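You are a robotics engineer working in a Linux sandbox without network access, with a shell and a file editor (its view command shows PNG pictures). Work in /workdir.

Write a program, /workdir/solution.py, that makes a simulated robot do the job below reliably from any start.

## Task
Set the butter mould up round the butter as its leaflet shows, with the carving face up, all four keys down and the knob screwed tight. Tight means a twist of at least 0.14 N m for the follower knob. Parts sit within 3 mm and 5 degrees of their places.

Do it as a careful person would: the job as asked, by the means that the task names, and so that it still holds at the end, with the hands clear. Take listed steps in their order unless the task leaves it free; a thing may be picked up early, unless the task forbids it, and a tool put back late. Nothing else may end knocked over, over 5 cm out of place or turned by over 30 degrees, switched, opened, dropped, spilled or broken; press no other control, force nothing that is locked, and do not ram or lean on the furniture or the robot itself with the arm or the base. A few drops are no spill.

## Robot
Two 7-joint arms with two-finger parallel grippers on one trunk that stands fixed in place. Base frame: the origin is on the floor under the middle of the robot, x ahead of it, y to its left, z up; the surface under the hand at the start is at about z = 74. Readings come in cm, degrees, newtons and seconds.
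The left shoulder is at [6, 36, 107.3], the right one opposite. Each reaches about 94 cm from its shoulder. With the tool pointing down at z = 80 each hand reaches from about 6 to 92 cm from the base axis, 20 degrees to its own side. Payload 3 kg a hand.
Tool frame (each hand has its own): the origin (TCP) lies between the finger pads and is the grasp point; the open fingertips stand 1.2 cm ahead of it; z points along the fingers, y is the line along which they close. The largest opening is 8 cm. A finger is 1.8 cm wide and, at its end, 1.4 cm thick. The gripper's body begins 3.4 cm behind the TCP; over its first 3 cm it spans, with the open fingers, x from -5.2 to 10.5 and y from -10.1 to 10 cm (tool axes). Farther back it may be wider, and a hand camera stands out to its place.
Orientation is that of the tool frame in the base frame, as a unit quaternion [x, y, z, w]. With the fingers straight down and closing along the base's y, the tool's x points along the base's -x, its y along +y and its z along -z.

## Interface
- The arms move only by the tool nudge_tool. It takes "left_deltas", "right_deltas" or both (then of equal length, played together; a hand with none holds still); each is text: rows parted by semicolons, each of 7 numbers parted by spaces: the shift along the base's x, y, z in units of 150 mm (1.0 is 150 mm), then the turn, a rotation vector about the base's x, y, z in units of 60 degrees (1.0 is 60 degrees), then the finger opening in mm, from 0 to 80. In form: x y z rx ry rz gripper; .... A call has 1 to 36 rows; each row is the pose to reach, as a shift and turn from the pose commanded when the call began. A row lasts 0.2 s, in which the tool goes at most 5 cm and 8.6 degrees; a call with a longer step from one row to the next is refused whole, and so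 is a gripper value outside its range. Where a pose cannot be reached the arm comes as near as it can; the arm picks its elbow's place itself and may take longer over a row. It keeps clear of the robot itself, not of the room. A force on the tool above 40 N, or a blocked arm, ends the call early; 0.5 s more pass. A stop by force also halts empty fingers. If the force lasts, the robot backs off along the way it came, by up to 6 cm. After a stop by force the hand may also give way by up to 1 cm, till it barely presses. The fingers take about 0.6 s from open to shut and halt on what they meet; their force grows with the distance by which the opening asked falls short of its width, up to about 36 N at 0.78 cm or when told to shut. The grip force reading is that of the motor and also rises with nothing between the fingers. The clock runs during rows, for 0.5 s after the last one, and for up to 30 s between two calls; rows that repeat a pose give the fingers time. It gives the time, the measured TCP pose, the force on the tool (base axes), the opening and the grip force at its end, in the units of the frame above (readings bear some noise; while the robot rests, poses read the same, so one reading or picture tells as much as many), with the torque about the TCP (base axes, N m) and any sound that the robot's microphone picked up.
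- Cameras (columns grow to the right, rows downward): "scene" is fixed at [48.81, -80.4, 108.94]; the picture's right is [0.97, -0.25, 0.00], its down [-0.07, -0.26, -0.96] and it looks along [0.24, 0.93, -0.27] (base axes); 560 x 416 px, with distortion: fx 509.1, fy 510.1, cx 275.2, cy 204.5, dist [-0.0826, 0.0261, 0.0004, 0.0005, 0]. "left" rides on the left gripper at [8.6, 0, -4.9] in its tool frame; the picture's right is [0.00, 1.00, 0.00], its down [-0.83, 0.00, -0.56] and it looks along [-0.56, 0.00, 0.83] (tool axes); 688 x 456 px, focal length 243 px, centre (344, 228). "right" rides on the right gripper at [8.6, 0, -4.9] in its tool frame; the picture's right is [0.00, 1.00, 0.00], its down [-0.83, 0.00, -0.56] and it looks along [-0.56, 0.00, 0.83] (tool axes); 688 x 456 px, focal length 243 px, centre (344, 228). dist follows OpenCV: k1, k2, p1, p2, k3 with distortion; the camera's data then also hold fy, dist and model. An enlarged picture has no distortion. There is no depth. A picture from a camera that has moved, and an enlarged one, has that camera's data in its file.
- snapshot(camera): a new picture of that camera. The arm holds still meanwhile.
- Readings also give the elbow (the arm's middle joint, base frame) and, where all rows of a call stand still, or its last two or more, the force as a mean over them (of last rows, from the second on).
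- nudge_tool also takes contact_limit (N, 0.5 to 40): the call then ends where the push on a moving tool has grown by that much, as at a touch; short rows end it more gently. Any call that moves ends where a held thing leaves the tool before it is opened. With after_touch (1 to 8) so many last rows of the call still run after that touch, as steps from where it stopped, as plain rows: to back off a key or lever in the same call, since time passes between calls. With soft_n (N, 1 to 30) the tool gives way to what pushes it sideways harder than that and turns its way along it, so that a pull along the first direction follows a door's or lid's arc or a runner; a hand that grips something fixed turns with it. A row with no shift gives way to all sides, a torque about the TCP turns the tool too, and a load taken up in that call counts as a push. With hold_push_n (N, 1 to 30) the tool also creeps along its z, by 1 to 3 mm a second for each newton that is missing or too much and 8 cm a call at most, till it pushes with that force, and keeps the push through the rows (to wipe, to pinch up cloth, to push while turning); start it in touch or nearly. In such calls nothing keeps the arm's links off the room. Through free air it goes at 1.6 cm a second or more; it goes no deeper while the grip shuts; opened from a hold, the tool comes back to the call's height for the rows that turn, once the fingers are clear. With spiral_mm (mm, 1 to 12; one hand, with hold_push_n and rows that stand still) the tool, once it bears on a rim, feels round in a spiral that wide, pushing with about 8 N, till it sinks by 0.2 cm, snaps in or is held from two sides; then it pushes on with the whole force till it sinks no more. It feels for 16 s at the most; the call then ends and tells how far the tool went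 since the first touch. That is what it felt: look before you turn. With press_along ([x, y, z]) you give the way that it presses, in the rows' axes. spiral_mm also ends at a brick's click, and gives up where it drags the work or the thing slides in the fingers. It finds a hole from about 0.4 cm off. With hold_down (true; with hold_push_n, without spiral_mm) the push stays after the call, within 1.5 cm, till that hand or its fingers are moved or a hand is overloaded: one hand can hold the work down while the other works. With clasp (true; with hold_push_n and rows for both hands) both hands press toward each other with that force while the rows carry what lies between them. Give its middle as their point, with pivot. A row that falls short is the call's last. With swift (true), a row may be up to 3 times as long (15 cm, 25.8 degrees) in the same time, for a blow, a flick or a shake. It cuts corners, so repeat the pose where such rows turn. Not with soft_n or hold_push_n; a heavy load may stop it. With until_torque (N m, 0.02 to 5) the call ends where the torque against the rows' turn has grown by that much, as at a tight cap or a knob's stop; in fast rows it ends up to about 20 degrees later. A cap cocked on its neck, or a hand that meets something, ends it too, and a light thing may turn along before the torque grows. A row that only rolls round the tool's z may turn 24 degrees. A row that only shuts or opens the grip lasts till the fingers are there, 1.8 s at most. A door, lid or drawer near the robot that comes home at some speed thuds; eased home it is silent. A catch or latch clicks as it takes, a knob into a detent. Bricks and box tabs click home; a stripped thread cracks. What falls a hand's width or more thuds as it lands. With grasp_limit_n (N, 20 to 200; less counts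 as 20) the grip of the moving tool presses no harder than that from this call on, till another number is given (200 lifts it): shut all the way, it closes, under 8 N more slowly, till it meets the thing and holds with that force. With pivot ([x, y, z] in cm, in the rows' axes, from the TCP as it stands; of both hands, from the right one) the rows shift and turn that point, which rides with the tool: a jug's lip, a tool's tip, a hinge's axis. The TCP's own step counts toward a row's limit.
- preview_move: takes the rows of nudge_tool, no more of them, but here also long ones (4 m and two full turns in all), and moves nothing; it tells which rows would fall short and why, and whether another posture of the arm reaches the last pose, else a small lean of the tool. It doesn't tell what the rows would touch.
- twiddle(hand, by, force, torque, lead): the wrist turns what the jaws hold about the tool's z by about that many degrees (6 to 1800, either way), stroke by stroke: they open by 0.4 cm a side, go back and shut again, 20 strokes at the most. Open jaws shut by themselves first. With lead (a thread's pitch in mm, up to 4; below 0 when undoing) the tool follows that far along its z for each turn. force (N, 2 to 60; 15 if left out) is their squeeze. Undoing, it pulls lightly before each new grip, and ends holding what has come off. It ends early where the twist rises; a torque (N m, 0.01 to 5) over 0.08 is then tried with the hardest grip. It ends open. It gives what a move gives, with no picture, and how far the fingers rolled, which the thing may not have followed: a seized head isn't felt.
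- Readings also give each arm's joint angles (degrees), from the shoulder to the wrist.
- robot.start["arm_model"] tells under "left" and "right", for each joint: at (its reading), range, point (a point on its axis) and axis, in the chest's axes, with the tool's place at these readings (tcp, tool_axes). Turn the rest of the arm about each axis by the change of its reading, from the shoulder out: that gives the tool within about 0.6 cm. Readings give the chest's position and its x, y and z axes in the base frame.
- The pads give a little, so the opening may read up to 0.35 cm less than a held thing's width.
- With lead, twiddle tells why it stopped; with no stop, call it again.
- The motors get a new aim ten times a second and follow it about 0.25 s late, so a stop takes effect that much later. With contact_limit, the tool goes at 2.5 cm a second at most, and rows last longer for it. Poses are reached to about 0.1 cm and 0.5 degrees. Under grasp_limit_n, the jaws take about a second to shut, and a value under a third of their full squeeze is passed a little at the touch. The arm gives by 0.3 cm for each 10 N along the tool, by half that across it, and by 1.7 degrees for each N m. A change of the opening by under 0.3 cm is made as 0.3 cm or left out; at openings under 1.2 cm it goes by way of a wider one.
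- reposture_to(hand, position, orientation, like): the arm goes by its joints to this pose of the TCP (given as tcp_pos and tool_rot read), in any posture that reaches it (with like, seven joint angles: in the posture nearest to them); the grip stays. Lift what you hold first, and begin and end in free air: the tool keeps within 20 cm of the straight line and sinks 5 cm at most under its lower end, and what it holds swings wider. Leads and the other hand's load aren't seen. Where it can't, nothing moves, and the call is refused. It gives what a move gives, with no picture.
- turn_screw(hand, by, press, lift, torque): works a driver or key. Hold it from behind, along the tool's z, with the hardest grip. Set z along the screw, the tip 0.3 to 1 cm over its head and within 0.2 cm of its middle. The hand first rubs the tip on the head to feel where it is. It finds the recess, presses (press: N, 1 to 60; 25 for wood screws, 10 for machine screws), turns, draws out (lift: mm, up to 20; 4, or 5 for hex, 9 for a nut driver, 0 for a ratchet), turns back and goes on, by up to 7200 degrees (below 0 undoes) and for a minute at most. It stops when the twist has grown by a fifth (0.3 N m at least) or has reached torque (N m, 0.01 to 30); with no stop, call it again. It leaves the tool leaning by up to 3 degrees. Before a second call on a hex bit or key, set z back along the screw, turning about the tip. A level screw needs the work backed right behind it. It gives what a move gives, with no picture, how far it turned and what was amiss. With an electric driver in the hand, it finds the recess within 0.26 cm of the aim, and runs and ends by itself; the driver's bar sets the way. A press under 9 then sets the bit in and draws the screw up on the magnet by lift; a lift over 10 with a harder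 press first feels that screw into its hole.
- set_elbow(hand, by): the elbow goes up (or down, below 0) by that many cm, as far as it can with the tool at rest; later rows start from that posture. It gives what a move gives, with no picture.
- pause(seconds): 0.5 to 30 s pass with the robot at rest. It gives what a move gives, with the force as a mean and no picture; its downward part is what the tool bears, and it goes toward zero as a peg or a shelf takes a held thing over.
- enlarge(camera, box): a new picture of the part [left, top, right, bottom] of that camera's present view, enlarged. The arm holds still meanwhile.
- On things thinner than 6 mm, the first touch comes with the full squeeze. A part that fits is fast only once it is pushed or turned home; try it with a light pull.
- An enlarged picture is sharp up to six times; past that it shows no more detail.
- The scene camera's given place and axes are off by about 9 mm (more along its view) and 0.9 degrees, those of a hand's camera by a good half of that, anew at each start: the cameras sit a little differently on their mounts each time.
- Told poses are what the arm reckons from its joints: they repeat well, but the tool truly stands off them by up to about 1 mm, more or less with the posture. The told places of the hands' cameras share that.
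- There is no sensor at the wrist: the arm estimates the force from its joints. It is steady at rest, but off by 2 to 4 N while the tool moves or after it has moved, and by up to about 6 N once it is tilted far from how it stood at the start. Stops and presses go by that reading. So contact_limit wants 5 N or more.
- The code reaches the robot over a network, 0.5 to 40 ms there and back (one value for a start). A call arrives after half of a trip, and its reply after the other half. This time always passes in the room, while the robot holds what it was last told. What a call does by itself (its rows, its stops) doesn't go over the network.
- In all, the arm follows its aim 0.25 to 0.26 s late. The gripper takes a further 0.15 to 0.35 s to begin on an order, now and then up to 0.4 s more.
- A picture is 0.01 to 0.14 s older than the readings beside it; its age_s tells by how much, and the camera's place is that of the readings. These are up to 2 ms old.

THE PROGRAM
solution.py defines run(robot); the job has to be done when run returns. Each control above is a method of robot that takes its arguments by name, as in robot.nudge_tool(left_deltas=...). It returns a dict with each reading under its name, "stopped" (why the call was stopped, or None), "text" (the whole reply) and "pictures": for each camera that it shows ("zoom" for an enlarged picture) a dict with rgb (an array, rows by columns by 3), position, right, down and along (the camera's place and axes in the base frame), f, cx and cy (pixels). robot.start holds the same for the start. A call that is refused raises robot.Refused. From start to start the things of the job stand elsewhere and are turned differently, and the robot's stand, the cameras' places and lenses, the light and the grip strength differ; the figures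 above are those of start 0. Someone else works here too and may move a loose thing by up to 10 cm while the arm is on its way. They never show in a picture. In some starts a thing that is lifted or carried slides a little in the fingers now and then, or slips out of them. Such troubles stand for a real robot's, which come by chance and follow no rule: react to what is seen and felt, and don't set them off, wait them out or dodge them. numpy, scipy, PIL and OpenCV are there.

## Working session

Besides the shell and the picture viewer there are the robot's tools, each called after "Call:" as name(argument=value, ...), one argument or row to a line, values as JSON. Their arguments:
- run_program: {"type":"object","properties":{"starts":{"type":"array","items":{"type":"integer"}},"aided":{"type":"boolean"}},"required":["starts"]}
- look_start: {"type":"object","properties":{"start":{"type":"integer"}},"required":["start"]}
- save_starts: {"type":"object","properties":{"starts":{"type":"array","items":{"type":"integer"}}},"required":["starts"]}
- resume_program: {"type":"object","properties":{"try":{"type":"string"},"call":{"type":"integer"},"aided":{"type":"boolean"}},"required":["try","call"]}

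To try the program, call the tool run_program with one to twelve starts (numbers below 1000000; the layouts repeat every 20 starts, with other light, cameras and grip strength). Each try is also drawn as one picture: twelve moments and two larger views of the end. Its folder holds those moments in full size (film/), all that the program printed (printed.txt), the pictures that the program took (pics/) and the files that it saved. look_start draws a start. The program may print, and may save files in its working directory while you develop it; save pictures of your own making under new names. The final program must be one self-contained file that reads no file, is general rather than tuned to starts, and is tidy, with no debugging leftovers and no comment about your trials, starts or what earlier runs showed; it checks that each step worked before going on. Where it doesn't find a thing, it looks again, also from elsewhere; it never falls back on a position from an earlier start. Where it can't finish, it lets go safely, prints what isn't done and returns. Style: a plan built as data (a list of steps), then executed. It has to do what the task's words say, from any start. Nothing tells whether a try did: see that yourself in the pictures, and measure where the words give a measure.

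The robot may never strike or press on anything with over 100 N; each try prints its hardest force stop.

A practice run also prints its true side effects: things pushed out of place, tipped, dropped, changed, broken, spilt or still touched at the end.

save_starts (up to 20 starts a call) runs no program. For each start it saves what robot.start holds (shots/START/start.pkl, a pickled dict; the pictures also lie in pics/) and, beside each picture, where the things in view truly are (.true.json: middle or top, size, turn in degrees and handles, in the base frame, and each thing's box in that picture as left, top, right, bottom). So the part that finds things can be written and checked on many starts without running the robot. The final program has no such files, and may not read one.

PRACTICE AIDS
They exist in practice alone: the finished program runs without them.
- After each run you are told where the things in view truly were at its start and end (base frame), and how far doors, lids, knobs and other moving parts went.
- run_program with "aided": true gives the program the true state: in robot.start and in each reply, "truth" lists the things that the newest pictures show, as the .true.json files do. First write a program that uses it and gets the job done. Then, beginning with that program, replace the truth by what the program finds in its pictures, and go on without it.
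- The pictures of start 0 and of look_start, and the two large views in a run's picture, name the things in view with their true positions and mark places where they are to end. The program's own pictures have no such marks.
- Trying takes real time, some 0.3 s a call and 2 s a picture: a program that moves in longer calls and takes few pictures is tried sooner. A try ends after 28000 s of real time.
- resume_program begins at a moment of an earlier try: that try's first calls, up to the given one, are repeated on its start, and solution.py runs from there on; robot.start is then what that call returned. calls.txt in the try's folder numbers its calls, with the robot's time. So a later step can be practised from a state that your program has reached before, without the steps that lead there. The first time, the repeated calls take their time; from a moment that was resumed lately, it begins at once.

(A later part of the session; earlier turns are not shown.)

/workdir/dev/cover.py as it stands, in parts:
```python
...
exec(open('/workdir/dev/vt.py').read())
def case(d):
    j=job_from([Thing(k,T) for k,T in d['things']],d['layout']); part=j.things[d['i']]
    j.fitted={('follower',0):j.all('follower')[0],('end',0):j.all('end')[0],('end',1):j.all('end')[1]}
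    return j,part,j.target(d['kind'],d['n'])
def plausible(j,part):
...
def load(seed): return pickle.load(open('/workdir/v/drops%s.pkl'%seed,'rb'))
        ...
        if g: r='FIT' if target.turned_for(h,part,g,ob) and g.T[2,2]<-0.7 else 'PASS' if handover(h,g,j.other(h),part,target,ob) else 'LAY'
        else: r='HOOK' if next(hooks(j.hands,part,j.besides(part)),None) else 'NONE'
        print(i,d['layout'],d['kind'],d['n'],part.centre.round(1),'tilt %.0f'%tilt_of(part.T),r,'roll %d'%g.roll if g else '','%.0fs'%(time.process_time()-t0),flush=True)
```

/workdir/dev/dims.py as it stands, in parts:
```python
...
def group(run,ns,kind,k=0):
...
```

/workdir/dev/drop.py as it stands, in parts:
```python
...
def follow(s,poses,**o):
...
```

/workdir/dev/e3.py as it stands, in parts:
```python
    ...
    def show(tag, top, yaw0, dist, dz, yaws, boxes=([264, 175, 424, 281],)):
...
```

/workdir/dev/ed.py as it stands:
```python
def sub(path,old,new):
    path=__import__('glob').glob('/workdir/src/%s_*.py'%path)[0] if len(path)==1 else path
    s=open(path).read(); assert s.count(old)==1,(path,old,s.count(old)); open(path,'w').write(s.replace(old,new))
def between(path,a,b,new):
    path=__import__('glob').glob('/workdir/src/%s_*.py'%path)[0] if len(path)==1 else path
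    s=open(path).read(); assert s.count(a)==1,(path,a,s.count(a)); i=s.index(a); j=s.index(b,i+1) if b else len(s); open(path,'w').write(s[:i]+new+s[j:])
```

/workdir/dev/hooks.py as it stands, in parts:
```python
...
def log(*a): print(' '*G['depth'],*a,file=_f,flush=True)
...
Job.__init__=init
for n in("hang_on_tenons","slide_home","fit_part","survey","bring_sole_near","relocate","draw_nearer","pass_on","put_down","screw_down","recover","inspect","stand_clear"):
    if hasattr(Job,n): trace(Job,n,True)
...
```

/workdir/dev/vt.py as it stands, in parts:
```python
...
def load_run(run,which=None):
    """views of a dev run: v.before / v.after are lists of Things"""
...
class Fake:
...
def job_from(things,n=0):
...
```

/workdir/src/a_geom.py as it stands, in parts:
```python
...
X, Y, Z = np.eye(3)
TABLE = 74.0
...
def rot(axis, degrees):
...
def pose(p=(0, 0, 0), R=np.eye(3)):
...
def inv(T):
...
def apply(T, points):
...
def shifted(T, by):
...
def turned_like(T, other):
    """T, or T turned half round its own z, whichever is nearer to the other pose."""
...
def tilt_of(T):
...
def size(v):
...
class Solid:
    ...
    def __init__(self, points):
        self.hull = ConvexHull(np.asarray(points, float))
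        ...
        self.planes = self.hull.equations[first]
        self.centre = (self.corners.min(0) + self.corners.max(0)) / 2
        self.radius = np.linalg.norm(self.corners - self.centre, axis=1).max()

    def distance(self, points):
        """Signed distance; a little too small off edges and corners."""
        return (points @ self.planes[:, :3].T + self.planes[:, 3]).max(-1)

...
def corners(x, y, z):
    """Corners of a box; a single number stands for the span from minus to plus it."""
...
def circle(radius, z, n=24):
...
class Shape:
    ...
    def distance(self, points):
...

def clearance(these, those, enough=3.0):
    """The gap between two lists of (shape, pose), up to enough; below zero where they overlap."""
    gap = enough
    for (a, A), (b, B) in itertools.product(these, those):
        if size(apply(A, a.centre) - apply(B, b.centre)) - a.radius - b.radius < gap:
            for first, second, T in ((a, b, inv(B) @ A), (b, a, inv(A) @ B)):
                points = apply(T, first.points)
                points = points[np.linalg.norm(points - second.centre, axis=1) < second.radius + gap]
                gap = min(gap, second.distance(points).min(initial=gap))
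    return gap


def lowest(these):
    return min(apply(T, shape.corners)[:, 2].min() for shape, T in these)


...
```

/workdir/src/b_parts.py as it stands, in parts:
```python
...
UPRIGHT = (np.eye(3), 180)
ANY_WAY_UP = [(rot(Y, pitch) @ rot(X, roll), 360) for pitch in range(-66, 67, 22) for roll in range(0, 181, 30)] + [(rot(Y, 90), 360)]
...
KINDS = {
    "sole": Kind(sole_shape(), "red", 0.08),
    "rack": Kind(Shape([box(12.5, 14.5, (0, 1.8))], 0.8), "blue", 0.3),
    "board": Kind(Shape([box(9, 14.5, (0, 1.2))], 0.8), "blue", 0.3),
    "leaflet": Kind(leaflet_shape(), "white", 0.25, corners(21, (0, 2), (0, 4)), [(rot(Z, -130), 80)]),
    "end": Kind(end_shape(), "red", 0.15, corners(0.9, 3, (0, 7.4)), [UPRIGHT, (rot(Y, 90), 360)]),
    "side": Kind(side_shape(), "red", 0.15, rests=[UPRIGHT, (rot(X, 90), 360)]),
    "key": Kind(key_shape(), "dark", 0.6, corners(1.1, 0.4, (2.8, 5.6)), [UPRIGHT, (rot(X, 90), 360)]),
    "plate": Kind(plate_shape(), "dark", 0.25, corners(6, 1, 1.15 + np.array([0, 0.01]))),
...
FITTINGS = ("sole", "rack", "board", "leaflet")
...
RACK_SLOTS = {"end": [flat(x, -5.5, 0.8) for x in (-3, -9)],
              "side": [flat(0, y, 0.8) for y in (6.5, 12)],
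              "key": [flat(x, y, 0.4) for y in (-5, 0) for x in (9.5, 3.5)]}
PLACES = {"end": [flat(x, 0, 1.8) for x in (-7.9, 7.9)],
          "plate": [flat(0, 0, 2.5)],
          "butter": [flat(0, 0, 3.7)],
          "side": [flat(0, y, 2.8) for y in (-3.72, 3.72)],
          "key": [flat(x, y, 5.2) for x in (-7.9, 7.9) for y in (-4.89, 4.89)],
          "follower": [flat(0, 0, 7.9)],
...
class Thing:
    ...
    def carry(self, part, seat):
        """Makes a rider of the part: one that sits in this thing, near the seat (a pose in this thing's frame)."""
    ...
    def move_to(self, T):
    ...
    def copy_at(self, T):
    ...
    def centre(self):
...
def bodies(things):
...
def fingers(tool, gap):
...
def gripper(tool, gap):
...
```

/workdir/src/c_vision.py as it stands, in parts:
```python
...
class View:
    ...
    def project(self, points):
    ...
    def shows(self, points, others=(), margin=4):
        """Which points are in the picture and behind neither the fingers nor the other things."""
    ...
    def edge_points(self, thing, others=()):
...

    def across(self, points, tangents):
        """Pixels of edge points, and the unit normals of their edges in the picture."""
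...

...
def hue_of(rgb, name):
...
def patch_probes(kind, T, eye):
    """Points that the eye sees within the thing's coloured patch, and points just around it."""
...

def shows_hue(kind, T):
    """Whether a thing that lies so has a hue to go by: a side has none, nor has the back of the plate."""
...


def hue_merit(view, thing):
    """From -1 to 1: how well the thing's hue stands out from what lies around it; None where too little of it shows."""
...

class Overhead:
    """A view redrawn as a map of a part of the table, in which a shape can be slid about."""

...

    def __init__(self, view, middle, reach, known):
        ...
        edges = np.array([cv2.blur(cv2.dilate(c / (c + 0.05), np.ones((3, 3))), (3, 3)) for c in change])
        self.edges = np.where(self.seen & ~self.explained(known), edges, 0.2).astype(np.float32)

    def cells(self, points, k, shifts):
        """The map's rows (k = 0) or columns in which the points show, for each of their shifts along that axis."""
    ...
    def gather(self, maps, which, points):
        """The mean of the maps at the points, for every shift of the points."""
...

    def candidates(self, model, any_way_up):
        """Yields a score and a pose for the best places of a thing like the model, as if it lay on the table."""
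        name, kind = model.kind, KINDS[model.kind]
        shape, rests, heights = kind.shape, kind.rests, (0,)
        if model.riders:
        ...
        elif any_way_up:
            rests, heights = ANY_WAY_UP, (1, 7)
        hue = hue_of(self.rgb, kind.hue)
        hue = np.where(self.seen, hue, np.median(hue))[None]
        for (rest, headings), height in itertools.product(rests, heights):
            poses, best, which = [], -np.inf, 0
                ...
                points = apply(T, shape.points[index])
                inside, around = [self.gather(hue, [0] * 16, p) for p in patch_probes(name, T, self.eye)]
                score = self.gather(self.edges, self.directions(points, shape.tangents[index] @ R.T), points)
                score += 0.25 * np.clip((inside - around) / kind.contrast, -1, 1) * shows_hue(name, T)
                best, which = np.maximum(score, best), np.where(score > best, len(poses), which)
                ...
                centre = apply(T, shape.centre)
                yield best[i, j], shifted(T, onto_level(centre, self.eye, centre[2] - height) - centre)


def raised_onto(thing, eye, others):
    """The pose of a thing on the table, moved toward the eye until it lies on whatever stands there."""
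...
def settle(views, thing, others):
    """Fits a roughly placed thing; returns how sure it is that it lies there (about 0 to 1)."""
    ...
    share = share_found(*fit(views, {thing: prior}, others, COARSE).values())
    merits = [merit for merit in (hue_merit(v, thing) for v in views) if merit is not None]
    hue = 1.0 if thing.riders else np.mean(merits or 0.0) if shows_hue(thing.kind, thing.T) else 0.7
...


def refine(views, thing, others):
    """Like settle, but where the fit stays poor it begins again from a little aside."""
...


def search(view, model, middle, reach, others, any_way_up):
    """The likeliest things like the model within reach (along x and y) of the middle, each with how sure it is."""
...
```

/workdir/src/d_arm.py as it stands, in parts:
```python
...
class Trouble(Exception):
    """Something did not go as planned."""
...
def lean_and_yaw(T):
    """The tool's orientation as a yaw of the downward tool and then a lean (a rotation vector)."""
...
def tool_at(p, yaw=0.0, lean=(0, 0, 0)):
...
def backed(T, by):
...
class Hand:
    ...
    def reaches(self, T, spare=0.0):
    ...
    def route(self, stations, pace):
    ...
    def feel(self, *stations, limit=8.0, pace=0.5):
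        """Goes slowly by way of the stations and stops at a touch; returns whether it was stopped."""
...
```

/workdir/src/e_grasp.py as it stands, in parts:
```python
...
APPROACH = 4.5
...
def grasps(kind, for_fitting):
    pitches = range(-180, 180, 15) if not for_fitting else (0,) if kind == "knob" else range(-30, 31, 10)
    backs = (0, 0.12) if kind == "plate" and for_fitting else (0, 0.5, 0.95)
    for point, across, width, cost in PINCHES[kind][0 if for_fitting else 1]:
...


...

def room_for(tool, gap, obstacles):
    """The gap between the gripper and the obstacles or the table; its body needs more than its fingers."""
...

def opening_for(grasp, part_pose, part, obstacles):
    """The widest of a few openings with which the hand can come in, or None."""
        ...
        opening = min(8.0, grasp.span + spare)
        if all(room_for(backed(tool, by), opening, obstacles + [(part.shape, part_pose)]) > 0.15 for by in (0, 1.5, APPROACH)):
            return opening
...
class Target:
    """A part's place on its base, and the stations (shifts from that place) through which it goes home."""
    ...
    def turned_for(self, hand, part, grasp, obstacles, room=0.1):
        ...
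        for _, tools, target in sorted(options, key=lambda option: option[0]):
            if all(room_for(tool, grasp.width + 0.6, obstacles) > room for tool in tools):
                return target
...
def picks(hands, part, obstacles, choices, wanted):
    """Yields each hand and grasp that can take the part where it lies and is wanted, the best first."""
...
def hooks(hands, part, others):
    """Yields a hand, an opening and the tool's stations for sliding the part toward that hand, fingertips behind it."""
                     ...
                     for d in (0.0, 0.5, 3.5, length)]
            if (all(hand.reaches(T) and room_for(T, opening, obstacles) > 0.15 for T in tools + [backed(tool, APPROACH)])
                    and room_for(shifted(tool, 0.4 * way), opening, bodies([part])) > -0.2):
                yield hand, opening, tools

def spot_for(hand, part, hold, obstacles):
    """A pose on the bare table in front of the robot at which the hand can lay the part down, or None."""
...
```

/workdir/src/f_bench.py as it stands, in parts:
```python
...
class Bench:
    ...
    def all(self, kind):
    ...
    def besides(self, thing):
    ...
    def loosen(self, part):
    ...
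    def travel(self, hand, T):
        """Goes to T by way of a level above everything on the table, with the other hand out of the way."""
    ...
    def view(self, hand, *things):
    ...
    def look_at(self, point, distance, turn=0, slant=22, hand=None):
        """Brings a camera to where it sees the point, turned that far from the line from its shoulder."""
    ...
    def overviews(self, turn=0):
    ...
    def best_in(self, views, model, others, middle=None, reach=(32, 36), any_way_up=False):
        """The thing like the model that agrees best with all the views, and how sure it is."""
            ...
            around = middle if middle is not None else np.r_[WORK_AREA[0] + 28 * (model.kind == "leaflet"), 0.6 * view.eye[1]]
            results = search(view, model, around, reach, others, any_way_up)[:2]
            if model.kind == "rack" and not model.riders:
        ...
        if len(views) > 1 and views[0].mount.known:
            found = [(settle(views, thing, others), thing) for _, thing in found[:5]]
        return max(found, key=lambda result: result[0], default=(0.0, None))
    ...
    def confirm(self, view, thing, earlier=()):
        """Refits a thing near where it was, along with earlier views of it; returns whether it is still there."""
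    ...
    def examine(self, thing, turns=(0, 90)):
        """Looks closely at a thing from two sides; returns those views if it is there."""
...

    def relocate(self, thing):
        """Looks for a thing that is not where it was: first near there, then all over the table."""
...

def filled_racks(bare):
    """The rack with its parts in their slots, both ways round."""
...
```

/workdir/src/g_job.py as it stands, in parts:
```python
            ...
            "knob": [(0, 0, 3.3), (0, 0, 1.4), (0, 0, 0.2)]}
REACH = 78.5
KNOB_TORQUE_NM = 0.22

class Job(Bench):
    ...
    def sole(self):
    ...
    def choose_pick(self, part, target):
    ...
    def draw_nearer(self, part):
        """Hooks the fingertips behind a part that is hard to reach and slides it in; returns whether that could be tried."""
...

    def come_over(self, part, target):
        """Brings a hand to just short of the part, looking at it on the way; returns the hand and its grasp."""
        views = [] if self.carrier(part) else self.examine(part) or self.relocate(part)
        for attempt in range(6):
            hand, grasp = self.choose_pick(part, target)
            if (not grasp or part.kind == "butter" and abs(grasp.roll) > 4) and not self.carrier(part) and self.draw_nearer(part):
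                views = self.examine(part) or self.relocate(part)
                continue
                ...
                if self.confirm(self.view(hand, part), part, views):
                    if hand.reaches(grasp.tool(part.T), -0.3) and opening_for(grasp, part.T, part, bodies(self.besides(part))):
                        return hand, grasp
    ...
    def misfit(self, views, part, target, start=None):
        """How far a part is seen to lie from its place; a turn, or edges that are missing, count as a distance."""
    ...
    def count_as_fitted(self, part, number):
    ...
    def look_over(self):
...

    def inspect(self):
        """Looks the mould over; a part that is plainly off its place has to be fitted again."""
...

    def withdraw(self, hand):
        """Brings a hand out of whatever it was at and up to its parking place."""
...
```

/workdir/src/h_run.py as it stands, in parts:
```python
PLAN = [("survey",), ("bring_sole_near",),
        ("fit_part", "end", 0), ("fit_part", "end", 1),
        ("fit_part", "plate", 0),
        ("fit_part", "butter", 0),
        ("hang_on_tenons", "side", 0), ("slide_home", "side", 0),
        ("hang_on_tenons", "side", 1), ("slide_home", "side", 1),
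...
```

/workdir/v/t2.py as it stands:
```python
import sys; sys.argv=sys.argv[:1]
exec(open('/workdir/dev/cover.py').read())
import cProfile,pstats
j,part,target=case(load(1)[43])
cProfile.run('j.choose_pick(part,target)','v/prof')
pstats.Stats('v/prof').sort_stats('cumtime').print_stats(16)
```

```bash
cd /workdir && export OMP_NUM_THREADS=1 OPENBLAS_NUM_THREADS=1 && cp -r src src_ctx9_start && cat > v/e1.py <<'E'
exec(open('/workdir/dev/ed.py').read())
# --- faster clearance
sub('a','''        self.centre = (self.corners.min(0) + self.corners.max(0)) / 2
        self.radius = np.linalg.norm(self.corners - self.centre, axis=1).max()
        self.inner =''','''        self.centre, self.half = (self.corners.min(0) + self.corners.max(0)) / 2, np.ptp(self.corners, axis=0) / 2
        self.radius = np.linalg.norm(self.corners - self.centre, axis=1).max()
        self.inner =''')
between('a','def clearance(','def lowest(','''def clearance(these, those, enough=3.0):
    """The gap between two lists of (shape, pose), up to enough; below zero where they overlap."""
    gap = enough
    for b, B in those:
        into_b = inv(B)
        for a, A in these:
            T = into_b @ A
            if (np.abs(apply(T, a.centre) - b.centre) - np.abs(T[:3, :3]) @ a.half - b.half).max() < gap:
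                for second, points in ((b, apply(T, a.points)), (a, apply(inv(T), b.points))):
                    points = points[np.all(np.abs(points - second.centre) < second.half + gap, axis=1)]
                    gap = min(gap, second.distance(points).min()) if len(points) else gap
    return gap


''')
sub('a','''        return (points @ self.planes[:, :3].T + self.planes[:, 3]).max(-1)''','''        return (np.tensordot(self.planes[:, :3], points, (1, -1)).T + self.planes[:, 3]).T.max(0)''') if 0 else None
between('e','def room_for(','def opening_for(','''def has_room(tool, gap, obstacles, room):
    """Whether the gripper keeps that far off the obstacles and the table; its body needs more than its fingers."""
    hand = gripper(tool, gap)
    needs = ((hand[:2], room), (hand[2:], room + 0.3))
    return (all(lowest(some) - TABLE > need for some, need in needs)
            and all(clearance(some, obstacles, need) >= need for some, need in needs))


''')
sub('e','room_for(backed(tool, by), opening, obstacles + [(part.shape, part_pose)]) > 0.15','has_room(backed(tool, by), opening, obstacles + [(part.shape, part_pose)], room)')
sub('e','def opening_for(grasp, part_pose, part, obstacles):','def opening_for(grasp, part_pose, part, obstacles, room=0.15):')
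sub('e','room_for(tool, grasp.width + 0.6, obstacles) > room','has_room(tool, grasp.width + 0.6, obstacles, room)')
sub('e','room_for(T, opening, obstacles) > 0.15','has_room(T, opening, obstacles, 0.15)')
sub('e','room_for(shifted(tool, 0.4 * way), opening, bodies([part])) > -0.2','has_room(shifted(tool, 0.4 * way), opening, bodies([part]), -0.2)')
sub('e','else (0, 0.5, 0.95)','else (0, 0.5, 0.95, 1.1) if kind == "key" else (0, 0.5, 0.95)')
sub('g','opening_for(grasp, part.T, part, bodies(self.besides(part))):','opening_for(grasp, part.T, part, bodies(self.besides(part)), 0.0):')
# --- hue
between('c','def shows_hue(','class Overhead','''def hue_merit(picture, kind, T):
    """From -1 to 1: how well the hue of a thing that lies so stands out from what is around it.

    A side and the back of the plate are coloured like the table; they only must not be blue.
    """
    inside, around = patch_probes(kind, T, picture.eye)
    if kind == "side" or kind == "plate" and tilt_of(T) > 60:
        return np.clip(-picture.mean_hue("blue", inside) / 0.3, -1, 0.85)
    hue = KINDS[kind].hue
    return np.clip((picture.mean_hue(hue, inside) - picture.mean_hue(hue, around)) / KINDS[kind].contrast, -1, 1)


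''')
sub('c','''    def across(self, points, tangents):''','''    def mean_hue(self, name, points):
        """Not a number where too few of the points show."""
        u, v = self.project(points[self.shows(points)]).round().astype(int).T
        return hue_of(self.smooth[v, u], name).mean() if len(u) > 3 else np.nan

    def across(self, points, tangents):''')
sub('c','''0.2).astype(np.float32)
''','''0.2).astype(np.float32)
        self.hues = {}
''')
sub('c','''    def candidates(self, model, any_way_up):''','''    def mean_hue(self, name, points):
        if name not in self.hues:
            hue = hue_of(self.rgb, name)
            self.hues[name] = np.where(self.seen, hue, np.median(hue))
        return self.gather(self.hues, [name] * len(points), points)

    def candidates(self, model, any_way_up):''')
sub('c','''        name, kind = model.kind, KINDS[model.kind]
        shape, rests, heights = kind.shape, kind.rests, (0,)''','''        shape, rests, heights = KINDS[model.kind].shape, KINDS[model.kind].rests, (0,)''')
sub('c','''        hue = hue_of(self.rgb, kind.hue)
        hue = np.where(self.seen, hue, np.median(hue))[None]
''','')
sub('c','''                inside, around = [self.gather(hue, [0] * 16, p) for p in patch_probes(name, T, self.eye)]
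''','')
sub('c','''0.25 * np.clip((inside - around) / kind.contrast, -1, 1) * shows_hue(name, T)''','0.25 * hue_merit(self, model.kind, T)')
between('c','    merits = [merit for','def refine(','''    merits = [merit for merit in (hue_merit(v, thing.kind, thing.T) for v in views) if np.isfinite(merit)]
    hue = 1.0 if thing.riders else np.mean(merits or 0.0)
    others, inner = [t for t in others if t is not thing], apply(thing.T, thing.shape.inner)
    clash = np.any([inner[:, 2] < TABLE] + [t.shape.distance(apply(inv(t.T), inner)) < 0 for t in others], axis=0)
    afloat = clearance(bodies([thing]), bodies(others), lowest(bodies([thing])) - TABLE)
    return 0.75 * share + 0.25 * hue - 0.5 * max(0.0, clash.mean() - 0.3) - 0.1 * max(0.0, afloat - 1.0)


''')
# --- relocating
sub('f','any_way_up)[:2]','any_way_up)[:4 if any_way_up else 2]')
sub('f','for _, thing in found[:5]]','for _, thing in found[:8 if any_way_up else 5]]')
between('f','''    def relocate(self, thing):''','def filled_racks','''    def likely_spots(self, thing):
        """Yields places where a lost thing may be, with a side to look from: where it was, and what overviews suggest."""
        for turn, overview_turn in ((0, 0), (60, 40)):
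            yield thing.centre, turn
            found = self.best_in(self.overviews(overview_turn), thing, self.besides(thing))[1]
            if found:
                yield found.centre, turn

    def relocate(self, thing):
        """Looks for a thing that is not where it was; returns close views of it."""
        carrier = self.carrier(thing)
        if carrier:
            self.relocate(carrier)
            if self.confirm(self.view(self.look_at(thing.centre, 24), thing), thing):
                return []
            self.loosen(thing)
        others, last = self.besides(thing), thing.T
        for spot, turn in self.likely_spots(thing):
            views = [self.view(self.look_at(np.r_[spot[:2], TABLE], 22 + thing.shape.radius, turn + more, 12)) for more in (0, 90)]
            sureness, found = self.best_in(views, thing, others, spot, (16, 16))
            if sureness < 0.78 and thing.kind not in FITTINGS:
                askew = self.best_in(views, thing, others, spot, (16, 16), any_way_up=True)
                sureness, found = askew if askew[0] > sureness + 0.02 else (sureness, found)
            if sureness > 0.5:
                thing.move_to(turned_like(found.T, last))
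                views = self.examine(thing, (turn, turn + 90))
                if views:
                    return views
                thing.move_to(last)
        raise Trouble(f"the {thing.kind} cannot be found")


''')
E
python3 v/e1.py && cat > v/t4.py <<'E'
exec(open('/workdir/dev/vt.py').read())
for run,vs,kind,spot in (('065_start141',[66,69],'side',(82.9,23.8)),('064_start108',[48,49],'plate',(58,-17)),('065_start117',[146,147],'knob',(50.7,42.6))):
    V=load_run(run,vs); th=V[vs[-1]].before; j=job_from(th)
    part=min(j.all(kind),key=lambda t:size(t.centre[:2]-spot)); 
    for aw in (False,True):
        t0=time.process_time(); s,f=j.best_in(list(V.values()),part,j.besides(part),np.array(spot),(16,16),aw)
        print(run,aw,'%.2f'%s,f.centre,'%.0f'%tilt_of(f.T),'%.0fs'%(time.process_time()-t0),flush=True)
E
(python3 v/t4.py > v/t4.txt 2>&1 &); python3 v/t2.py | tail -19 | cut -c1-110 | head -12; sleep 150; cat v/t4.txt
```

```text
   ncalls  tottime  percall  cumtime  percall filename:lineno(function)
        1    0.000    0.000   22.779   22.779 {built-in method builtins.exec}
        1    0.000    0.000   22.778   22.778 <string>:1(<module>)
        1    0.001    0.001   22.778   22.778 /workdir/src/g_job.py:90(choose_pick)
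        1    0.001    0.001   22.552   22.552 {built-in method builtins.next}
        3    0.986    0.329   22.551    7.517 /workdir/src/e_grasp.py:127(picks)
     2424    0.048    0.000    7.968    0.003 /workdir/src/e_grasp.py:78(opening_for)
     5388    2.320    0.000    6.715    0.001 /workdir/src/a_geom.py:206(clearance)
     2968    0.268    0.000    6.158    0.002 /workdir/src/e_grasp.py:44(centre_on)
    14994    0.064    0.000    6.015    0.000 /workdir/src/d_arm.py:90(reaches)
    14994    1.736    0.000    5.945    0.000 /workdir/src/d_arm.py:74(posture)
    16404    0.139    0.000    5.763    0.000 /workdir/src/a_geom.py:192(distance)
065_start141 False 0.74 [87.318 24.127 75.384] 98 5s
065_start141 True 0.57 [84.297 23.244 86.512] 118 77s
064_start108 False 0.61 [ 55.149 -17.71   74.055] 3 2s
064_start108 True 0.81 [ 58.275 -16.584  81.331] 88 56s
065_start117 False 0.92 [50.608 43.867 75.654] 74 2s
```

```bash
cd /workdir && export OMP_NUM_THREADS=1 OPENBLAS_NUM_THREADS=1 && cat v/t4.txt | tail -1; grep -n -B3 "best_in plate 0.60" runs/064_start108/log.txt | cut -c1-140; cat > v/t4.py <<'E'
exec(open('/workdir/dev/vt.py').read())
run,vs,kind,spot={'a':('065_start141',[66,69],'side',(82.9,23.8)),'b':('064_start108',[48,49],'plate',(58,-17))}[sys.argv[1]]
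V=load_run(run,vs); th=V[vs[-1]].before; j=job_from(th); views=list(V.values())
part=min(j.all(kind),key=lambda t:size(t.centre[:2]-spot)); others=j.besides(part)
for v in views:
    t0=time.process_time(); found=sorted(Overhead(v,np.array(spot),(16,16),others).candidates(part,True),key=lambda c:-c[0]); print('view',v.n,v.eye,len(found),'%.0fs'%(time.process_time()-t0))
    R=[]
    for i,(s,T) in enumerate(found[:30]):
        t=part.copy_at(T); t.T=raised_onto(t,v.eye,others); c0=t.centre; a=settle([v],t,others); R.append((a,i,s,t,c0,tilt_of(T)))
    for a,i,s,t,c0,t0 in sorted(R,key=lambda r:-r[0])[:5]:
        c=t.centre; b=settle(views,t,others); print(' %d coarse %.2f'%(i,s),c0.round(1),'t%.0f one %.2f'%(t0,a),c.round(1),'both %.2f'%b,t.centre.round(1),'t%.0f'%tilt_of(t.T))
E
python3 v/t4.py a > v/t4a.txt & python3 v/t4.py b; wait; cat v/t4a.txt
```

```text
065_start117 True 0.92 [50.617 43.865 75.666] 73 33s
95-   best_in plate 0.59 plate@[ 50.85 -17.84  74.75]/3/t2 
96-   best_in plate 0.80 plate@[ 88.23 -13.32  80.  ]/-1/t90 (20s)
97-   examine None plate@[ 88.23 -13.32  80.  ]/179/t90 pla 140/394 true[-32.73  -3.88  -3.9 ] 
98:   best_in plate 0.60 plate@[ 55.14 -17.71  74.18]/4/t0 
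view 48 [ 81.511 -26.22  100.549] 486683 31s
 2 coarse 0.72 [73.6 -3.  80.8] t69 one 0.88 [73.8 -3.2 80.8] both 0.52 [73.8 -2.7 80.6] t70
 3 coarse 0.72 [73.6 -0.5 80.8] t69 one 0.88 [73.7 -0.3 80.9] both 0.52 [73.6 -0.2 80.7] t70
 16 coarse 0.66 [71.4 -7.7 83. ] t129 one 0.87 [71.1 -7.7 83. ] both 0.44 [71.3 -7.5 83.6] t127
 12 coarse 0.67 [73.6 -9.3 80.8] t69 one 0.87 [74.1 -9.3 80.8] both 0.50 [74.1 -9.2 80.6] t71
 5 coarse 0.70 [ 72.1 -10.3  82.2] t129 one 0.85 [ 72.3 -10.7  82.6] both 0.42 [ 72.3 -10.6  82.6] t134
view 49 [ 66.118 -16.45  102.509] 42287 18s
 9 coarse 0.96 [ 57.6 -16.6  81.5] t90 one 0.76 [ 58.3 -16.5  81.4] both 0.85 [ 58.3 -16.6  81.4] t88
 6 coarse 0.96 [ 58.1 -18.5  81.5] t90 one 0.74 [ 58.3 -18.2  81.3] both 0.56 [ 58.3 -18.   81.7] t92
 2 coarse 1.01 [ 58.4 -17.9  81.5] t90 one 0.70 [ 58.9 -17.9  81. ] both 0.70 [ 59.2 -17.8  81. ] t91
 23 coarse 0.91 [ 55.5 -17.9  80.9] t90 one 0.70 [ 55.4 -18.   80.9] both 0.68 [ 55.4 -18.   80.9] t90
 27 coarse 0.91 [ 59.7 -16.6  81.5] t90 one 0.68 [ 59.3 -16.7  81.2] both 0.59 [ 58.9 -16.9  81.1] t95
view 66 [ 70.46   25.696 106.707] 14827 31s
 10 coarse 0.87 [80.5 28.9 86. ] t90 one 0.79 [80.6 28.6 86.3] both 0.31 [80.1 28.5 86.2] t78
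 2 coarse 0.91 [80.5 28.9 86. ] t90 one 0.74 [80.4 28.7 85.9] both 0.32 [80.1 28.7 85.5] t95
 8 coarse 0.88 [80.9 23.9 85.5] t51 one 0.71 [81.  24.3 85.4] both 0.22 [80.9 24.1 85.5] t50
 7 coarse 0.88 [80.9 23.9 85.5] t129 one 0.69 [81.  24.3 85.3] both 0.23 [80.8 24.2 85.7] t130
 19 coarse 0.86 [80.9 24.3 85.5] t129 one 0.66 [80.8 24.3 85.8] both 0.30 [80.5 24.2 85.8] t128
view 69 [ 81.812  30.735 106.596] 12876 28s
 26 coarse 0.98 [84.8 22.5 87. ] t114 one 0.87 [84.3 23.1 86.6] both 0.57 [84.3 23.3 86.5] t118
 18 coarse 0.99 [84.8 22.5 87. ] t114 one 0.87 [84.3 23.  86.6] both 0.57 [84.3 23.2 86.5] t117
 24 coarse 0.98 [84.4 29.5 87. ] t66 one 0.70 [84.  29.3 87.3] both 0.43 [84.  29.4 87.3] t66
 21 coarse 0.98 [84.4 29.5 87. ] t114 one 0.66 [84.  29.5 87.3] both 0.50 [83.9 29.8 87.7] t112
 3 coarse 1.02 [84.4 29.8 87. ] t114 one 0.66 [84.  29.8 87.5] both 0.50 [83.9 30.1 87.7] t113
```

```bash
cd /workdir && export OMP_NUM_THREADS=1 OPENBLAS_NUM_THREADS=1 && (nohup python3 dev/dropsim.py 2 > v/ds2.txt 2>&1 &) ; cat > v/t5.py <<'E'
import sys; sys.argv=sys.argv[:1]
exec(open('/workdir/dev/cover.py').read())
R=collections.defaultdict(collections.Counter)
for d in load(1):
    j,p,t=case(d)
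    if not plausible(j,p): continue
    u=p.T[2,:3]; pitch=np.degrees(np.arcsin(abs(u[0]))); roll=np.degrees(np.arctan2(abs(u[1]),u[2]))
    if p.kind=='knob': pitch,roll=0,tilt_of(p.T)
    R[p.kind][(int(round(pitch/10)*10),int(round(roll/10)*10) if pitch<75 else 0)]+=1
for k,c in R.items(): print(k,sorted(c.items()))
E
python3 v/t5.py
```

```text
end [((0, 0), 14), ((0, 10), 1), ((0, 50), 2), ((0, 70), 1), ((10, 0), 1), ((10, 180), 1), ((20, 160), 1), ((40, 50), 1), ((60, 160), 2), ((70, 100), 1), ((70, 170), 2), ((80, 0), 2), ((90, 0), 11)]
butter [((0, 0), 10), ((0, 10), 1), ((0, 160), 1), ((0, 180), 2), ((10, 0), 4), ((30, 10), 2)]
side [((0, 0), 18), ((0, 10), 4), ((0, 40), 1), ((0, 60), 1), ((0, 90), 4), ((0, 120), 1), ((10, 0), 1), ((10, 90), 5), ((10, 110), 1), ((20, 70), 1), ((20, 80), 1), ((30, 60), 1)]
key [((0, 90), 26), ((0, 100), 1), ((0, 110), 1), ((0, 140), 1), ((10, 60), 1), ((30, 100), 1), ((30, 120), 1), ((80, 0), 1), ((90, 0), 7)]
follower [((0, 0), 4), ((0, 10), 8), ((0, 20), 2), ((0, 30), 1), ((10, 0), 4), ((70, 180), 1)]
knob [((0, 0), 4), ((0, 10), 1), ((0, 70), 2), ((0, 80), 9), ((0, 110), 1), ((0, 160), 1)]
plate [((0, 0), 12), ((0, 170), 1), ((10, 0), 1), ((10, 10), 1), ((30, 0), 2), ((50, 0), 1)]
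```

```bash
cd /workdir && export OMP_NUM_THREADS=1 OPENBLAS_NUM_THREADS=1 && cat > v/e1.py <<'E'
exec(open('/workdir/dev/ed.py').read())
sub('c','''            rests, heights = ANY_WAY_UP, (1, 7)''','''            rests, heights = [rest for rest in ANY_WAY_UP if abs(rest[0][2, 0]) * shape.half[0] < 5.0], (1, 7)''')
sub('c','''                yield best[i, j], shifted(''','''                yield best[i, j] - 0.02 * any_way_up * centre[2], shifted(''')
sub('b','''[UPRIGHT, (rot(X, 90), 360)]),
    "plate"''','''[UPRIGHT, (rot(X, 90), 360), (rot(Y, 82), 360)]),
    "plate"''')
E
python3 v/e1.py; python3 v/t4.py a > v/t4a.txt & python3 v/t4.py b | tail -6; wait; cat v/t4a.txt
```

```text
view 49 [ 66.118 -16.45  102.509] 22446 13s
 1 coarse -0.69 [ 55.6 -17.4  75.9] t30 one 0.91 [ 55.5 -17.3  76. ] both 0.92 [ 55.5 -17.3  76. ] t33
 2 coarse -0.69 [ 58.9 -17.9  80.9] t90 one 0.69 [ 58.8 -17.8  81.2] both 0.69 [ 58.9 -17.8  81.9] t91
 26 coarse -0.81 [ 55.2 -17.4  74.6] t180 one 0.68 [ 55.1 -17.7  74.3] both 0.48 [ 55.1 -17.7  73.9] t175
 21 coarse -0.79 [ 55.6 -16.6  76.8] t120 one 0.68 [ 55.3 -16.6  76.6] both 0.70 [ 55.3 -16.6  76.6] t119
 8 coarse -0.76 [ 56.4 -17.   79.2] t62 one 0.66 [ 56.3 -17.1  78.8] both 0.66 [ 56.5 -17.1  78.9] t52
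view 66 [ 70.46   25.696 106.707] 5548 12s
 2 coarse -0.82 [87.  23.7 76.2] t120 one 0.76 [87.6 24.1 75.7] both 0.80 [87.6 24.1 75.7] t112
 0 coarse -0.69 [87.8 24.2 74.7] t90 one 0.60 [86.9 24.  75.4] both 0.57 [86.9 24.1 75.4] t84
 6 coarse -0.87 [85.2 23.5 80.5] t90 one 0.60 [85.1 23.1 80.5] both 0.43 [85.4 23.3 79.5] t97
 16 coarse -0.91 [85.2 23.5 80.5] t90 one 0.58 [85.1 23.1 80.4] both 0.43 [85.3 23.2 80.1] t87
 1 coarse -0.78 [87.8 25.8 74.7] t90 one 0.58 [87.  26.1 75.1] both 0.52 [87.3 26.1 74.9] t90
view 69 [ 81.807  30.73  106.593] 5235 12s
 2 coarse -0.76 [87.1 24.  76.2] t120 one 0.82 [87.5 24.1 75.6] both 0.80 [87.6 24.1 75.7] t112
 0 coarse -0.60 [87.5 24.  74.7] t90 one 0.80 [87.4 24.2 75.2] both 0.74 [87.3 24.1 75.4] t98
 4 coarse -0.78 [84.8 23.6 79. ] t180 one 0.71 [84.8 23.3 79. ] both 0.50 [84.8 23.3 79.5] t175
 5 coarse -0.79 [84.8 23.6 79. ] t0 one 0.69 [84.8 23.3 79. ] both 0.58 [84.8 23.2 79.5] t4
 18 coarse -0.84 [84.4 22.9 82.8] t158 one 0.69 [84.6 22.6 83.2] both 0.52 [84.6 22.6 83.1] t161
```

```bash
cd /workdir && export OMP_NUM_THREADS=1 OPENBLAS_NUM_THREADS=1 && cat > v/e1.py <<'E'
exec(open('/workdir/dev/ed.py').read())
sub('e','''def spot_for(''','''def presses(hands, part, obstacles):
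    """Yields each hand and pose in which it can set its shut fingertips on top of the part, the most upright first."""
    long_axis = part.T[:3, np.argmax(part.shape.half)] * [1, 1, 0] * part.shape.half.max()
    columns = [part.centre + share * long_axis + np.arange(12, -12, -0.05)[:, None] * Z for share in (0, 0.4, -0.4, 0.8, -0.8)]
    tops = [inside[0] for inside in (c[part.shape.distance(apply(inv(part.T), c)) < 0] for c in columns) if len(inside)]
    leans = [0 * X] + [lean * axis for lean in (15, 30, 42) for axis in circle(1, 0, 8)]
    for lean, top, yaw in itertools.product(leans, tops, range(0, 360, 30)):
        tool = backed(tool_at(top, yaw, lean), 1.2 + size(lean) / 60)
        for hand in sorted(hands, key=lambda hand: size(top - hand.shoulder)):
            if all(hand.reaches(T) and has_room(T, 0, obstacles, 0.1) for T in (tool, backed(tool, APPROACH))):
                yield hand, tool


def drags(hands, part, others):
    """Yields a hand, where it presses on the part, and a slide; first those after which the part can be picked."""
    obstacles, choices, in_vain = bodies(others), list(grasps(part.kind, True)) + list(grasps(part.kind, False)), []
    face = max((s * axis for axis in part.T[:3, :3].T for s in (1, -1)), key=Z.dot)
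    ways = [d + max(0.0, -(face @ d) / face[2]) * Z for d in sorted(circle(1, 0, 16), key=X.dot)]
    ways += [s * axis * [1, 1, 0] for axis in part.T[:3, :3].T for s in (1, -1) if abs(axis[2]) < 0.3]
    room = clearance(bodies([part]), obstacles, 0.0) - 0.05
    pressed = list(itertools.islice(presses(hands, part, obstacles), 150))
    for length, way in itertools.product((4, 7, 10), ways):
        path = [d * way + 0.2 * Z for d in range(1, length + 1)]
        if all(clearance([(part.shape, shifted(part.T, shift))], obstacles, 0.0) > room for shift in path):
            for hand, tool in pressed:
                if all(hand.reaches(shifted(tool, shift)) and has_room(shifted(tool, shift), 0, obstacles, 0.1) for shift in path[::-3]):
                    if any(picks(hands, part.copy_at(shifted(part.T, path[-2])), obstacles, choices, lambda *_: True)):
                        yield hand, tool, length * way * [1, 1, 0]
                    in_vain.append((hand, tool, length * way * [1, 1, 0]))
                    break
    yield from sorted(in_vain, key=lambda drag: drag[2] @ X - size(drag[2]))


def spot_for(''')
sub('g','''    def come_over(self, part, target):''','''    def drag(self, part):
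        """Presses on a part that cannot be grasped and slides it to where it has room; returns whether that could be tried."""
        for hand, tool, slide in drags(self.hands, part, self.besides(part)):
            hand.opening = 0.0
            self.travel(hand, backed(tool, APPROACH))
            hand.feel(backed(tool, 1.0), shifted(tool, -0.6 * Z), limit=5, pace=0.3)
            hand.follow([hand.aim] * 4 + hand.route((shifted(hand.aim, slide),), 0.3), hold_push_n=DRAG_PRESS_N, press_along=[0, 0, -1])
            part.T, hand.aim = shifted(part.T, (hand.tool - tool)[:3, 3] * [1, 1, 0]), hand.tool
            hand.feel(backed(hand.aim, APPROACH))
            return True
        return False

    def come_over(self, part, target):''')
sub('g','KNOB_TORQUE_NM = 0.22','DRAG_PRESS_N = 9\nKNOB_TORQUE_NM = 0.22')
sub('g','''            if (not grasp or part.kind == "butter" and abs(grasp.roll) > 4) and not self.carrier(part) and self.draw_nearer(part):
''','''            awkward = not grasp or part.kind == "butter" and abs(grasp.roll) > 4
            if awkward and not self.carrier(part) and (self.draw_nearer if part.kind == "butter" else self.drag)(part):
''')
sub('g','for attempt in range(6):','for attempt in range(8):')
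between('g','    def inspect(self):','    def withdraw(','''    def seems_off(self, views, kind, number):
        part, target = self.fitted[kind, number], Target(self.sole, PLACES[kind][number], [])
        twin = part.copy_at(target.pose())
        in_sight = sum(twin.shape.weights[view.edge_points(twin, self.besides(part))].sum() for view in views) > 50
        before, off = part.T, in_sight and self.misfit(views, part, target) > 0.4
        part.T = before
        return off

    def inspect(self):
        """Looks the mould over; a part that is plainly off its place, seen from all sides, has to be fitted again."""
        views = self.look_over()
        suspects = [place for place in self.fitted if COVERED_BY.get(place[0]) not in self.fitted and self.seems_off(views, *place)]
        views = suspects and self.examine(self.sole, (45, 135)) or views
        for place in suspects:
            if self.seems_off(views, *place):
                self.loosen(self.fitted.pop(place))
                self.done = {step for step in self.done if step[1:] != place}

''')
sub('g','REACH = 78.5','COVERED_BY = {"plate": ("butter", 0), "butter": ("follower", 0)}\nREACH = 78.5')
sub('/workdir/dev/hooks.py','"draw_nearer",','"draw_nearer","drag",')
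sub('/workdir/dev/cover.py',"else: r='HOOK' if next(hooks(j.hands,part,j.besides(part)),None) else 'NONE'","""elif part.kind=='butter': r='HOOK' if next(hooks(j.hands,part,j.besides(part)),None) else 'NONE'
        else:
            r='NONE'
            for n in range(4):
                dr=next(drags(j.hands,part,j.besides(part)),None)
                if not dr: break
                T=shifted(part.T,dr[2]+0.3*Z)
                while clearance([(part.shape,T)],ob,0.2)<-0.1 and T[2,3]<90: T=shifted(T,0.2*Z)
                part.T=DS['simulate'](part,T,0*X,0*X,j.besides(part)); ok=j.choose_pick(part,target)[1]
                r=r.replace('NONE','')+' (%s lean%.0f)'%(dr[2][:2].round(0),size(lean_and_yaw(dr[1])[0]))+(' DRAG' if ok else ' NONE')
                if ok: break""")
sub('/workdir/dev/cover.py',"def case(d):","DS={'__name__':'x'}; exec(open('/workdir/dev/dropsim.py').read(),DS)\ndef case(d):")
E
python3 v/e1.py
cat > dev/resume.py <<'E'
# usage: resume.py RUN VIEW  -> v/res.py (append after hooks): state after that view, with nothing held
exec(open('/workdir/dev/vt.py').read())
import base64,re
run,n=sys.argv[1],int(sys.argv[2]); vs=load_run(run,[0,1,2,3,4,5,6,7,n]); start=int(re.search(r'start(\d+)',glob.glob('/workdir/runs/%s*'%run)[0]).group(1))
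mounts={}
with open(glob.glob('/workdir/runs/%s*/log.pkl'%run)[0],'rb') as f:
    while True:
        try: l=pickle.load(f)
        except EOFError: break
        if l['tag']<=n: mounts[l['hand']]=l['mount']
st=Fake(start%20).start
d=dict(things=vs[n].log['after'],mounts=mounts,start={k:st[k] for k in('arm_model','chest position','chest axes','left_joint angles','right_joint angles')},pics={h:{k:(v if k!='rgb' else None) for k,v in st['pictures'][h].items()} for h in('left','right')})
open('/workdir/v/res.py','w').write('''
import base64
_S=pickle.loads(base64.b64decode(%r))
def survey(self):
    self.things=[Thing(k,T) for k,T in _S['things']]; self.done.add(('bring_sole_near',))
    for h in self.hands: h.mount.error=_S['mounts'][h.name]; h.mount.known=True
    for k,Ps in PLACES.items():
        for i,P in enumerate(Ps):
            for t in self.all(k):
                if size(t.p-(self.sole.T@P)[:3,3])<0.6:
                    self.count_as_fitted(t,i); self.done|={s for s in PLAN if s[1:]==(k,i)}
    r=self.all('rack')[0]
    for k,Ps in RACK_SLOTS.items():
        for P in Ps:
            for t in self.all(k):
                if size(t.p-(r.T@P)[:3,3])<0.6 and tilt_of(t.T)<15: r.carry(t,P)
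Job.survey=survey
STEPS=%s
_run2=run
def run(robot):
    global PLAN
    robot.start.update(_S['start']); robot.start['pictures']={h:dict(p,rgb=np.zeros((456,688,3))) for h,p in _S['pics'].items()}
    if STEPS: PLAN=PLAN[:STEPS]
    _run2(robot)
'''%(base64.b64encode(pickle.dumps(d)),sys.argv[3] if len(sys.argv)>3 else 0))
E
(nohup python3 dev/cover.py 1 key,side,knob > v/cov1.txt 2>&1 &)
grep -nE "> hang_on|v10[2-3]" runs/065_start141/log.txt | cut -c1-120 | tail -5; python3 dev/resume.py 065_start141 103 10 && dev/mk.sh a-h dev/hooks.py v/res.py
```

```text
148: > hang_on_tenons side 1 call 307 t 531.0
174: > hang_on_tenons side 1 call 356 t 717.5
189:   examine [v102,v103] side@[87.49 24.15 75.69]/93/t109 sid 220/326 true[ 0.01 -0.05  0.11] 
202: > hang_on_tenons side 1 call 405 t 911.9
216: > hang_on_tenons side 1 call 417 t 947.7
2048 solution.py
```

Call:
resume_program(
  try="065_start141",
  call=405,
  aided=true,
)

```text
start 141: the program ran to its end; ended at 1070 s after 72 calls; force stops 0; side effects: none; picture: runs/066_start141/film.png
truly, at the start (base frame, cm): mould sole middle [65.7, -5.8, 75.4], turned 96.0 degrees; mould end middle [64.9, 32.1, 78.5], turned -87.0 degrees; mould side middle [77.3, 23.6, 78.0], turned -87.0 degrees; mould end middle [65.2, 26.1, 78.5], turned -87.0 degrees; mould side middle [82.8, 23.9, 78.0], turned -87.0 degrees; mould key middle [71.0, 19.8, 77.2], turned -87.0 degrees; mould key middle [71.2, 13.8, 77.2], turned -87.0 degrees; mould key middle [66.0, 19.6, 77.2], turned -87.0 degrees; mould key middle [66.2, 13.6, 77.2], turned -87.0 degrees; carved print plate middle [71.0, -31.0, 75.8], turned -90.0 degrees; butter block middle [88.3, -29.5, 76.7], turned -90.0 degrees; mould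 follower middle [56.7, -34.7, 76.8], turned 110.0 degrees; follower knob middle [51.4, 16.8, 75.8], turned 152.0 degrees; mould rack middle [70.8, 23.3, 74.9], turned -87.0 degrees; mould parts board middle [71.0, -31.0, 74.6], turned -90.0 degrees; striped shirt middle [72.2, 49.6, 77.0], its own corners (two of the hem, then the upper outer ends) [[73.3, 46.4, 74.9], [74.0, 49.0, 74.1], [80.8, 55.4, 74.1], [62.2, 46.9, 74.2]], the middle of its top edge [70.5, 53.9, 74.2], 21% lying open
truly, at the end (base frame, cm): mould sole middle [60.4, -5.5, 75.4], turned 96.0 degrees; mould end middle [59.5, 2.3, 79.5], turned 96.0 degrees; mould side middle [64.1, -5.2, 80.0], turned -84.0 degrees; mould end middle [61.2, -13.4, 79.5], turned -84.0 degrees; mould side middle [56.7, -5.9, 80.0], turned -84.0 degrees; mould key middle [70.5, 19.8, 77.2], turned -87.0 degrees; mould key middle [70.8, 13.8, 77.2], turned -87.0 degrees; mould key middle [65.5, 19.6, 77.2], turned -87.0 degrees; mould key middle [65.8, 13.6, 77.2], turned -87.0 degrees; butter block middle [60.3, -5.6, 79.8], turned -84.0 degrees; mould follower middle [56.7, -34.7, 76.8], turned 110.0 degrees; follower knob middle [51.4, 16.8, 75.8], turned 152.0 degrees; striped shirt middle [72.2, 49.6, 77.0], its own corners (two of the hem, then the upper outer ends) [[73.3, 46.4, 74.9], [74.0, 49.0, 74.1], [80.8, 55.4, 74.1], [62.2, 46.9, 74.2]], the middle of its top edge [70.5, 53.9, 74.2], 21% lying open; mould parts board middle [71.0, -31.0, 74.6], turned -90.0 degrees; mould rack middle [70.3, 23.3, 74.9], turned -87.0 degrees
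The mould is set up.
```

```bash
cd /workdir && head -24 runs/066_start141/log.txt | cut -c1-190; grep -vE "FIT|PASS" v/cov1.txt; tail -1 v/cov1.txt
```

```text
 > hang_on_tenons side 1 call 0 t 912.0
  examine [v0,v1] side@[87.56 24.13 75.75]/93/t109 sid 336/428 true[-0.06 -0.03  0.05] 
  choose_pick side@[87.56 24.13 75.75]/93/t109 [None,None] JNone (4s)
  > drag side@[87.56 24.13 75.75]/93/t109 call 5 t 922.0
      * left [87.22 24.46 78.37] F [1.0, 0.0, 0.4] gap 0.0 20.6 ['stopped in row 17 (left hand): touch']
  examine [v2,v3] side@[84.73 24.1  76.38]/93/t90 sid 304/335 true[-0.03 -0.    0.12] 
  choose_pick side@[84.73 24.1  76.38]/93/t90 [left,G(p[4.5  0.95 3.2 ] z[ 0. -1.  0.] y[0. 0. 1.] w6.4 r0 o8.0)] J[ 70.7    0.15  60.82 -81.9 ] 
  confirm v4 True side@[84.73 24.09 76.37]/93/t90 step[-0.   -0.01 -0.02 -0.05 -0.11 -0.03] sid 457/505 true[-0.03  0.01  0.13] 
  confirm v5 True side@[84.73 24.1  76.41]/93/t90 step[ 0.    0.01  0.04 -0.01  0.04 -0.01] sid 441/499 true[-0.03 -0.    0.09] 
  grip left 0.00 gap 6.37 N 26.0
  measure_hold v6 tcp[4.54 0.86 3.15] lean[-0.   -1.    0.01] sid 121/142 true[-0.06 -0.   -0.01] 
  > pass_on left . call 24 t 965.5
   measure_hold v7 tcp[4.53 1.03 3.18] lean[-0.18 -0.98 -0.01] sid 24/152 true[-0.1   0.03  0.06] 
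   confirm v8 True side@[55.57  1.07 98.83]/46/t90 step[-0.12  0.11 -0.02 -0.2  -0.07 -0.21] sid 103/108 true[ 0.03 -0.07  0.07] 
   grip right 0.00 gap 1.40 N 25.7
   grip left 7.40 gap 7.38 N 0.0
   measure_hold v9 tcp[-2.    0.04  5.49] lean[ 0. -0. -1.] sid 99/103 true[-0.01 -0.01  0.06] 
  measure_hold v10 tcp[-1.96  0.04  5.51] lean[-0. -0. -1.] sid 70/75 true[-0.05 -0.1  -0.05] 
  confirm v10 True sole@[60.41 -5.44 75.38]/96/t0 step[ 0.02 -0.    0.    0.04 -0.02  0.03] sol 59/68 end 134/168 end 91/107 pla 46/53 but 65/68 sid 104/117 true[-0.01 -0.06  0.02] 
  measure off[-0.04  4.81  7.97  0.21  0.19 -0.17] F[ 0.7 -0.6 -0.8] ae[ 0.02  0.01 -0.01] 
  measure_hold v11 tcp[-1.94  0.03  5.51] lean[-0. -0. -1.] sid 63/75 true[-0.04 -0.05 -0.03] 
  confirm v11 True sole@[60.43 -5.46 75.41]/96/t0 step[ 0.01 -0.02  0.03 -0.02  0.07 -0.07] sol 46/59 end 108/121 end 46/63 pla 37/48 but 56/60 sid 64/68 true[-0.03 -0.04 -0.01] 
  measure off[ 0.05  4.81  1.01 -0.24 -0.16  0.45] F[ 0.9 -0.2 -0.5] ae[0.   0.04 0.05] 
  measure_hold v12 tcp[-1.93  0.03  5.52] lean[-0. -0. -1.] sid 66/75 true[-0.09 -0.14  0.02] 
5 0 side 1 [79.6  1.6 74.7] tilt 90  ([-3. -3.] lean0)  ([2. 4.] lean0)  ([-2. -4.] lean0)  ([2. 4.] lean0) DRAG  62s
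6 0 key 1 [78.6  9.8 74.4] tilt 90  ([4. 0.] lean15)  ([ 4. -2.] lean15) DRAG  21s
9 0 knob 0 [57.2 11.8 76.3] tilt 8  ([-4.  0.] lean15) DRAG  48s
16 1 key 3 [55.8 11.5 74.4] tilt 90  ([-4.  0.] lean0) NONE  28s
25 2 key 1 [69.9 22.1 76.2] tilt 90  ([0. 4.] lean0) DRAG  20s
26 2 key 3 [ 78.2 -14.7  74.4] tilt 90  ([ 5. -5.] lean0)  ([-4. -2.] lean0)  ([4. 2.] lean0)  ([-4. -2.] lean0) NONE  120s
35 3 key 1 [68.2  9.1 74.4] tilt 90  ([-2.  4.] lean0)  ([-2.  4.] lean0)  ([ 2. -4.] lean0)  ([-2.  4.] lean0) NONE  102s
43 4 side 0 [74.6 37.7 76.5] tilt 90  ([ 0. 10.] lean0) DRAG  92s
45 4 key 1 [66.4  4.5 83.3] tilt 113 PASS roll 0 1s
```

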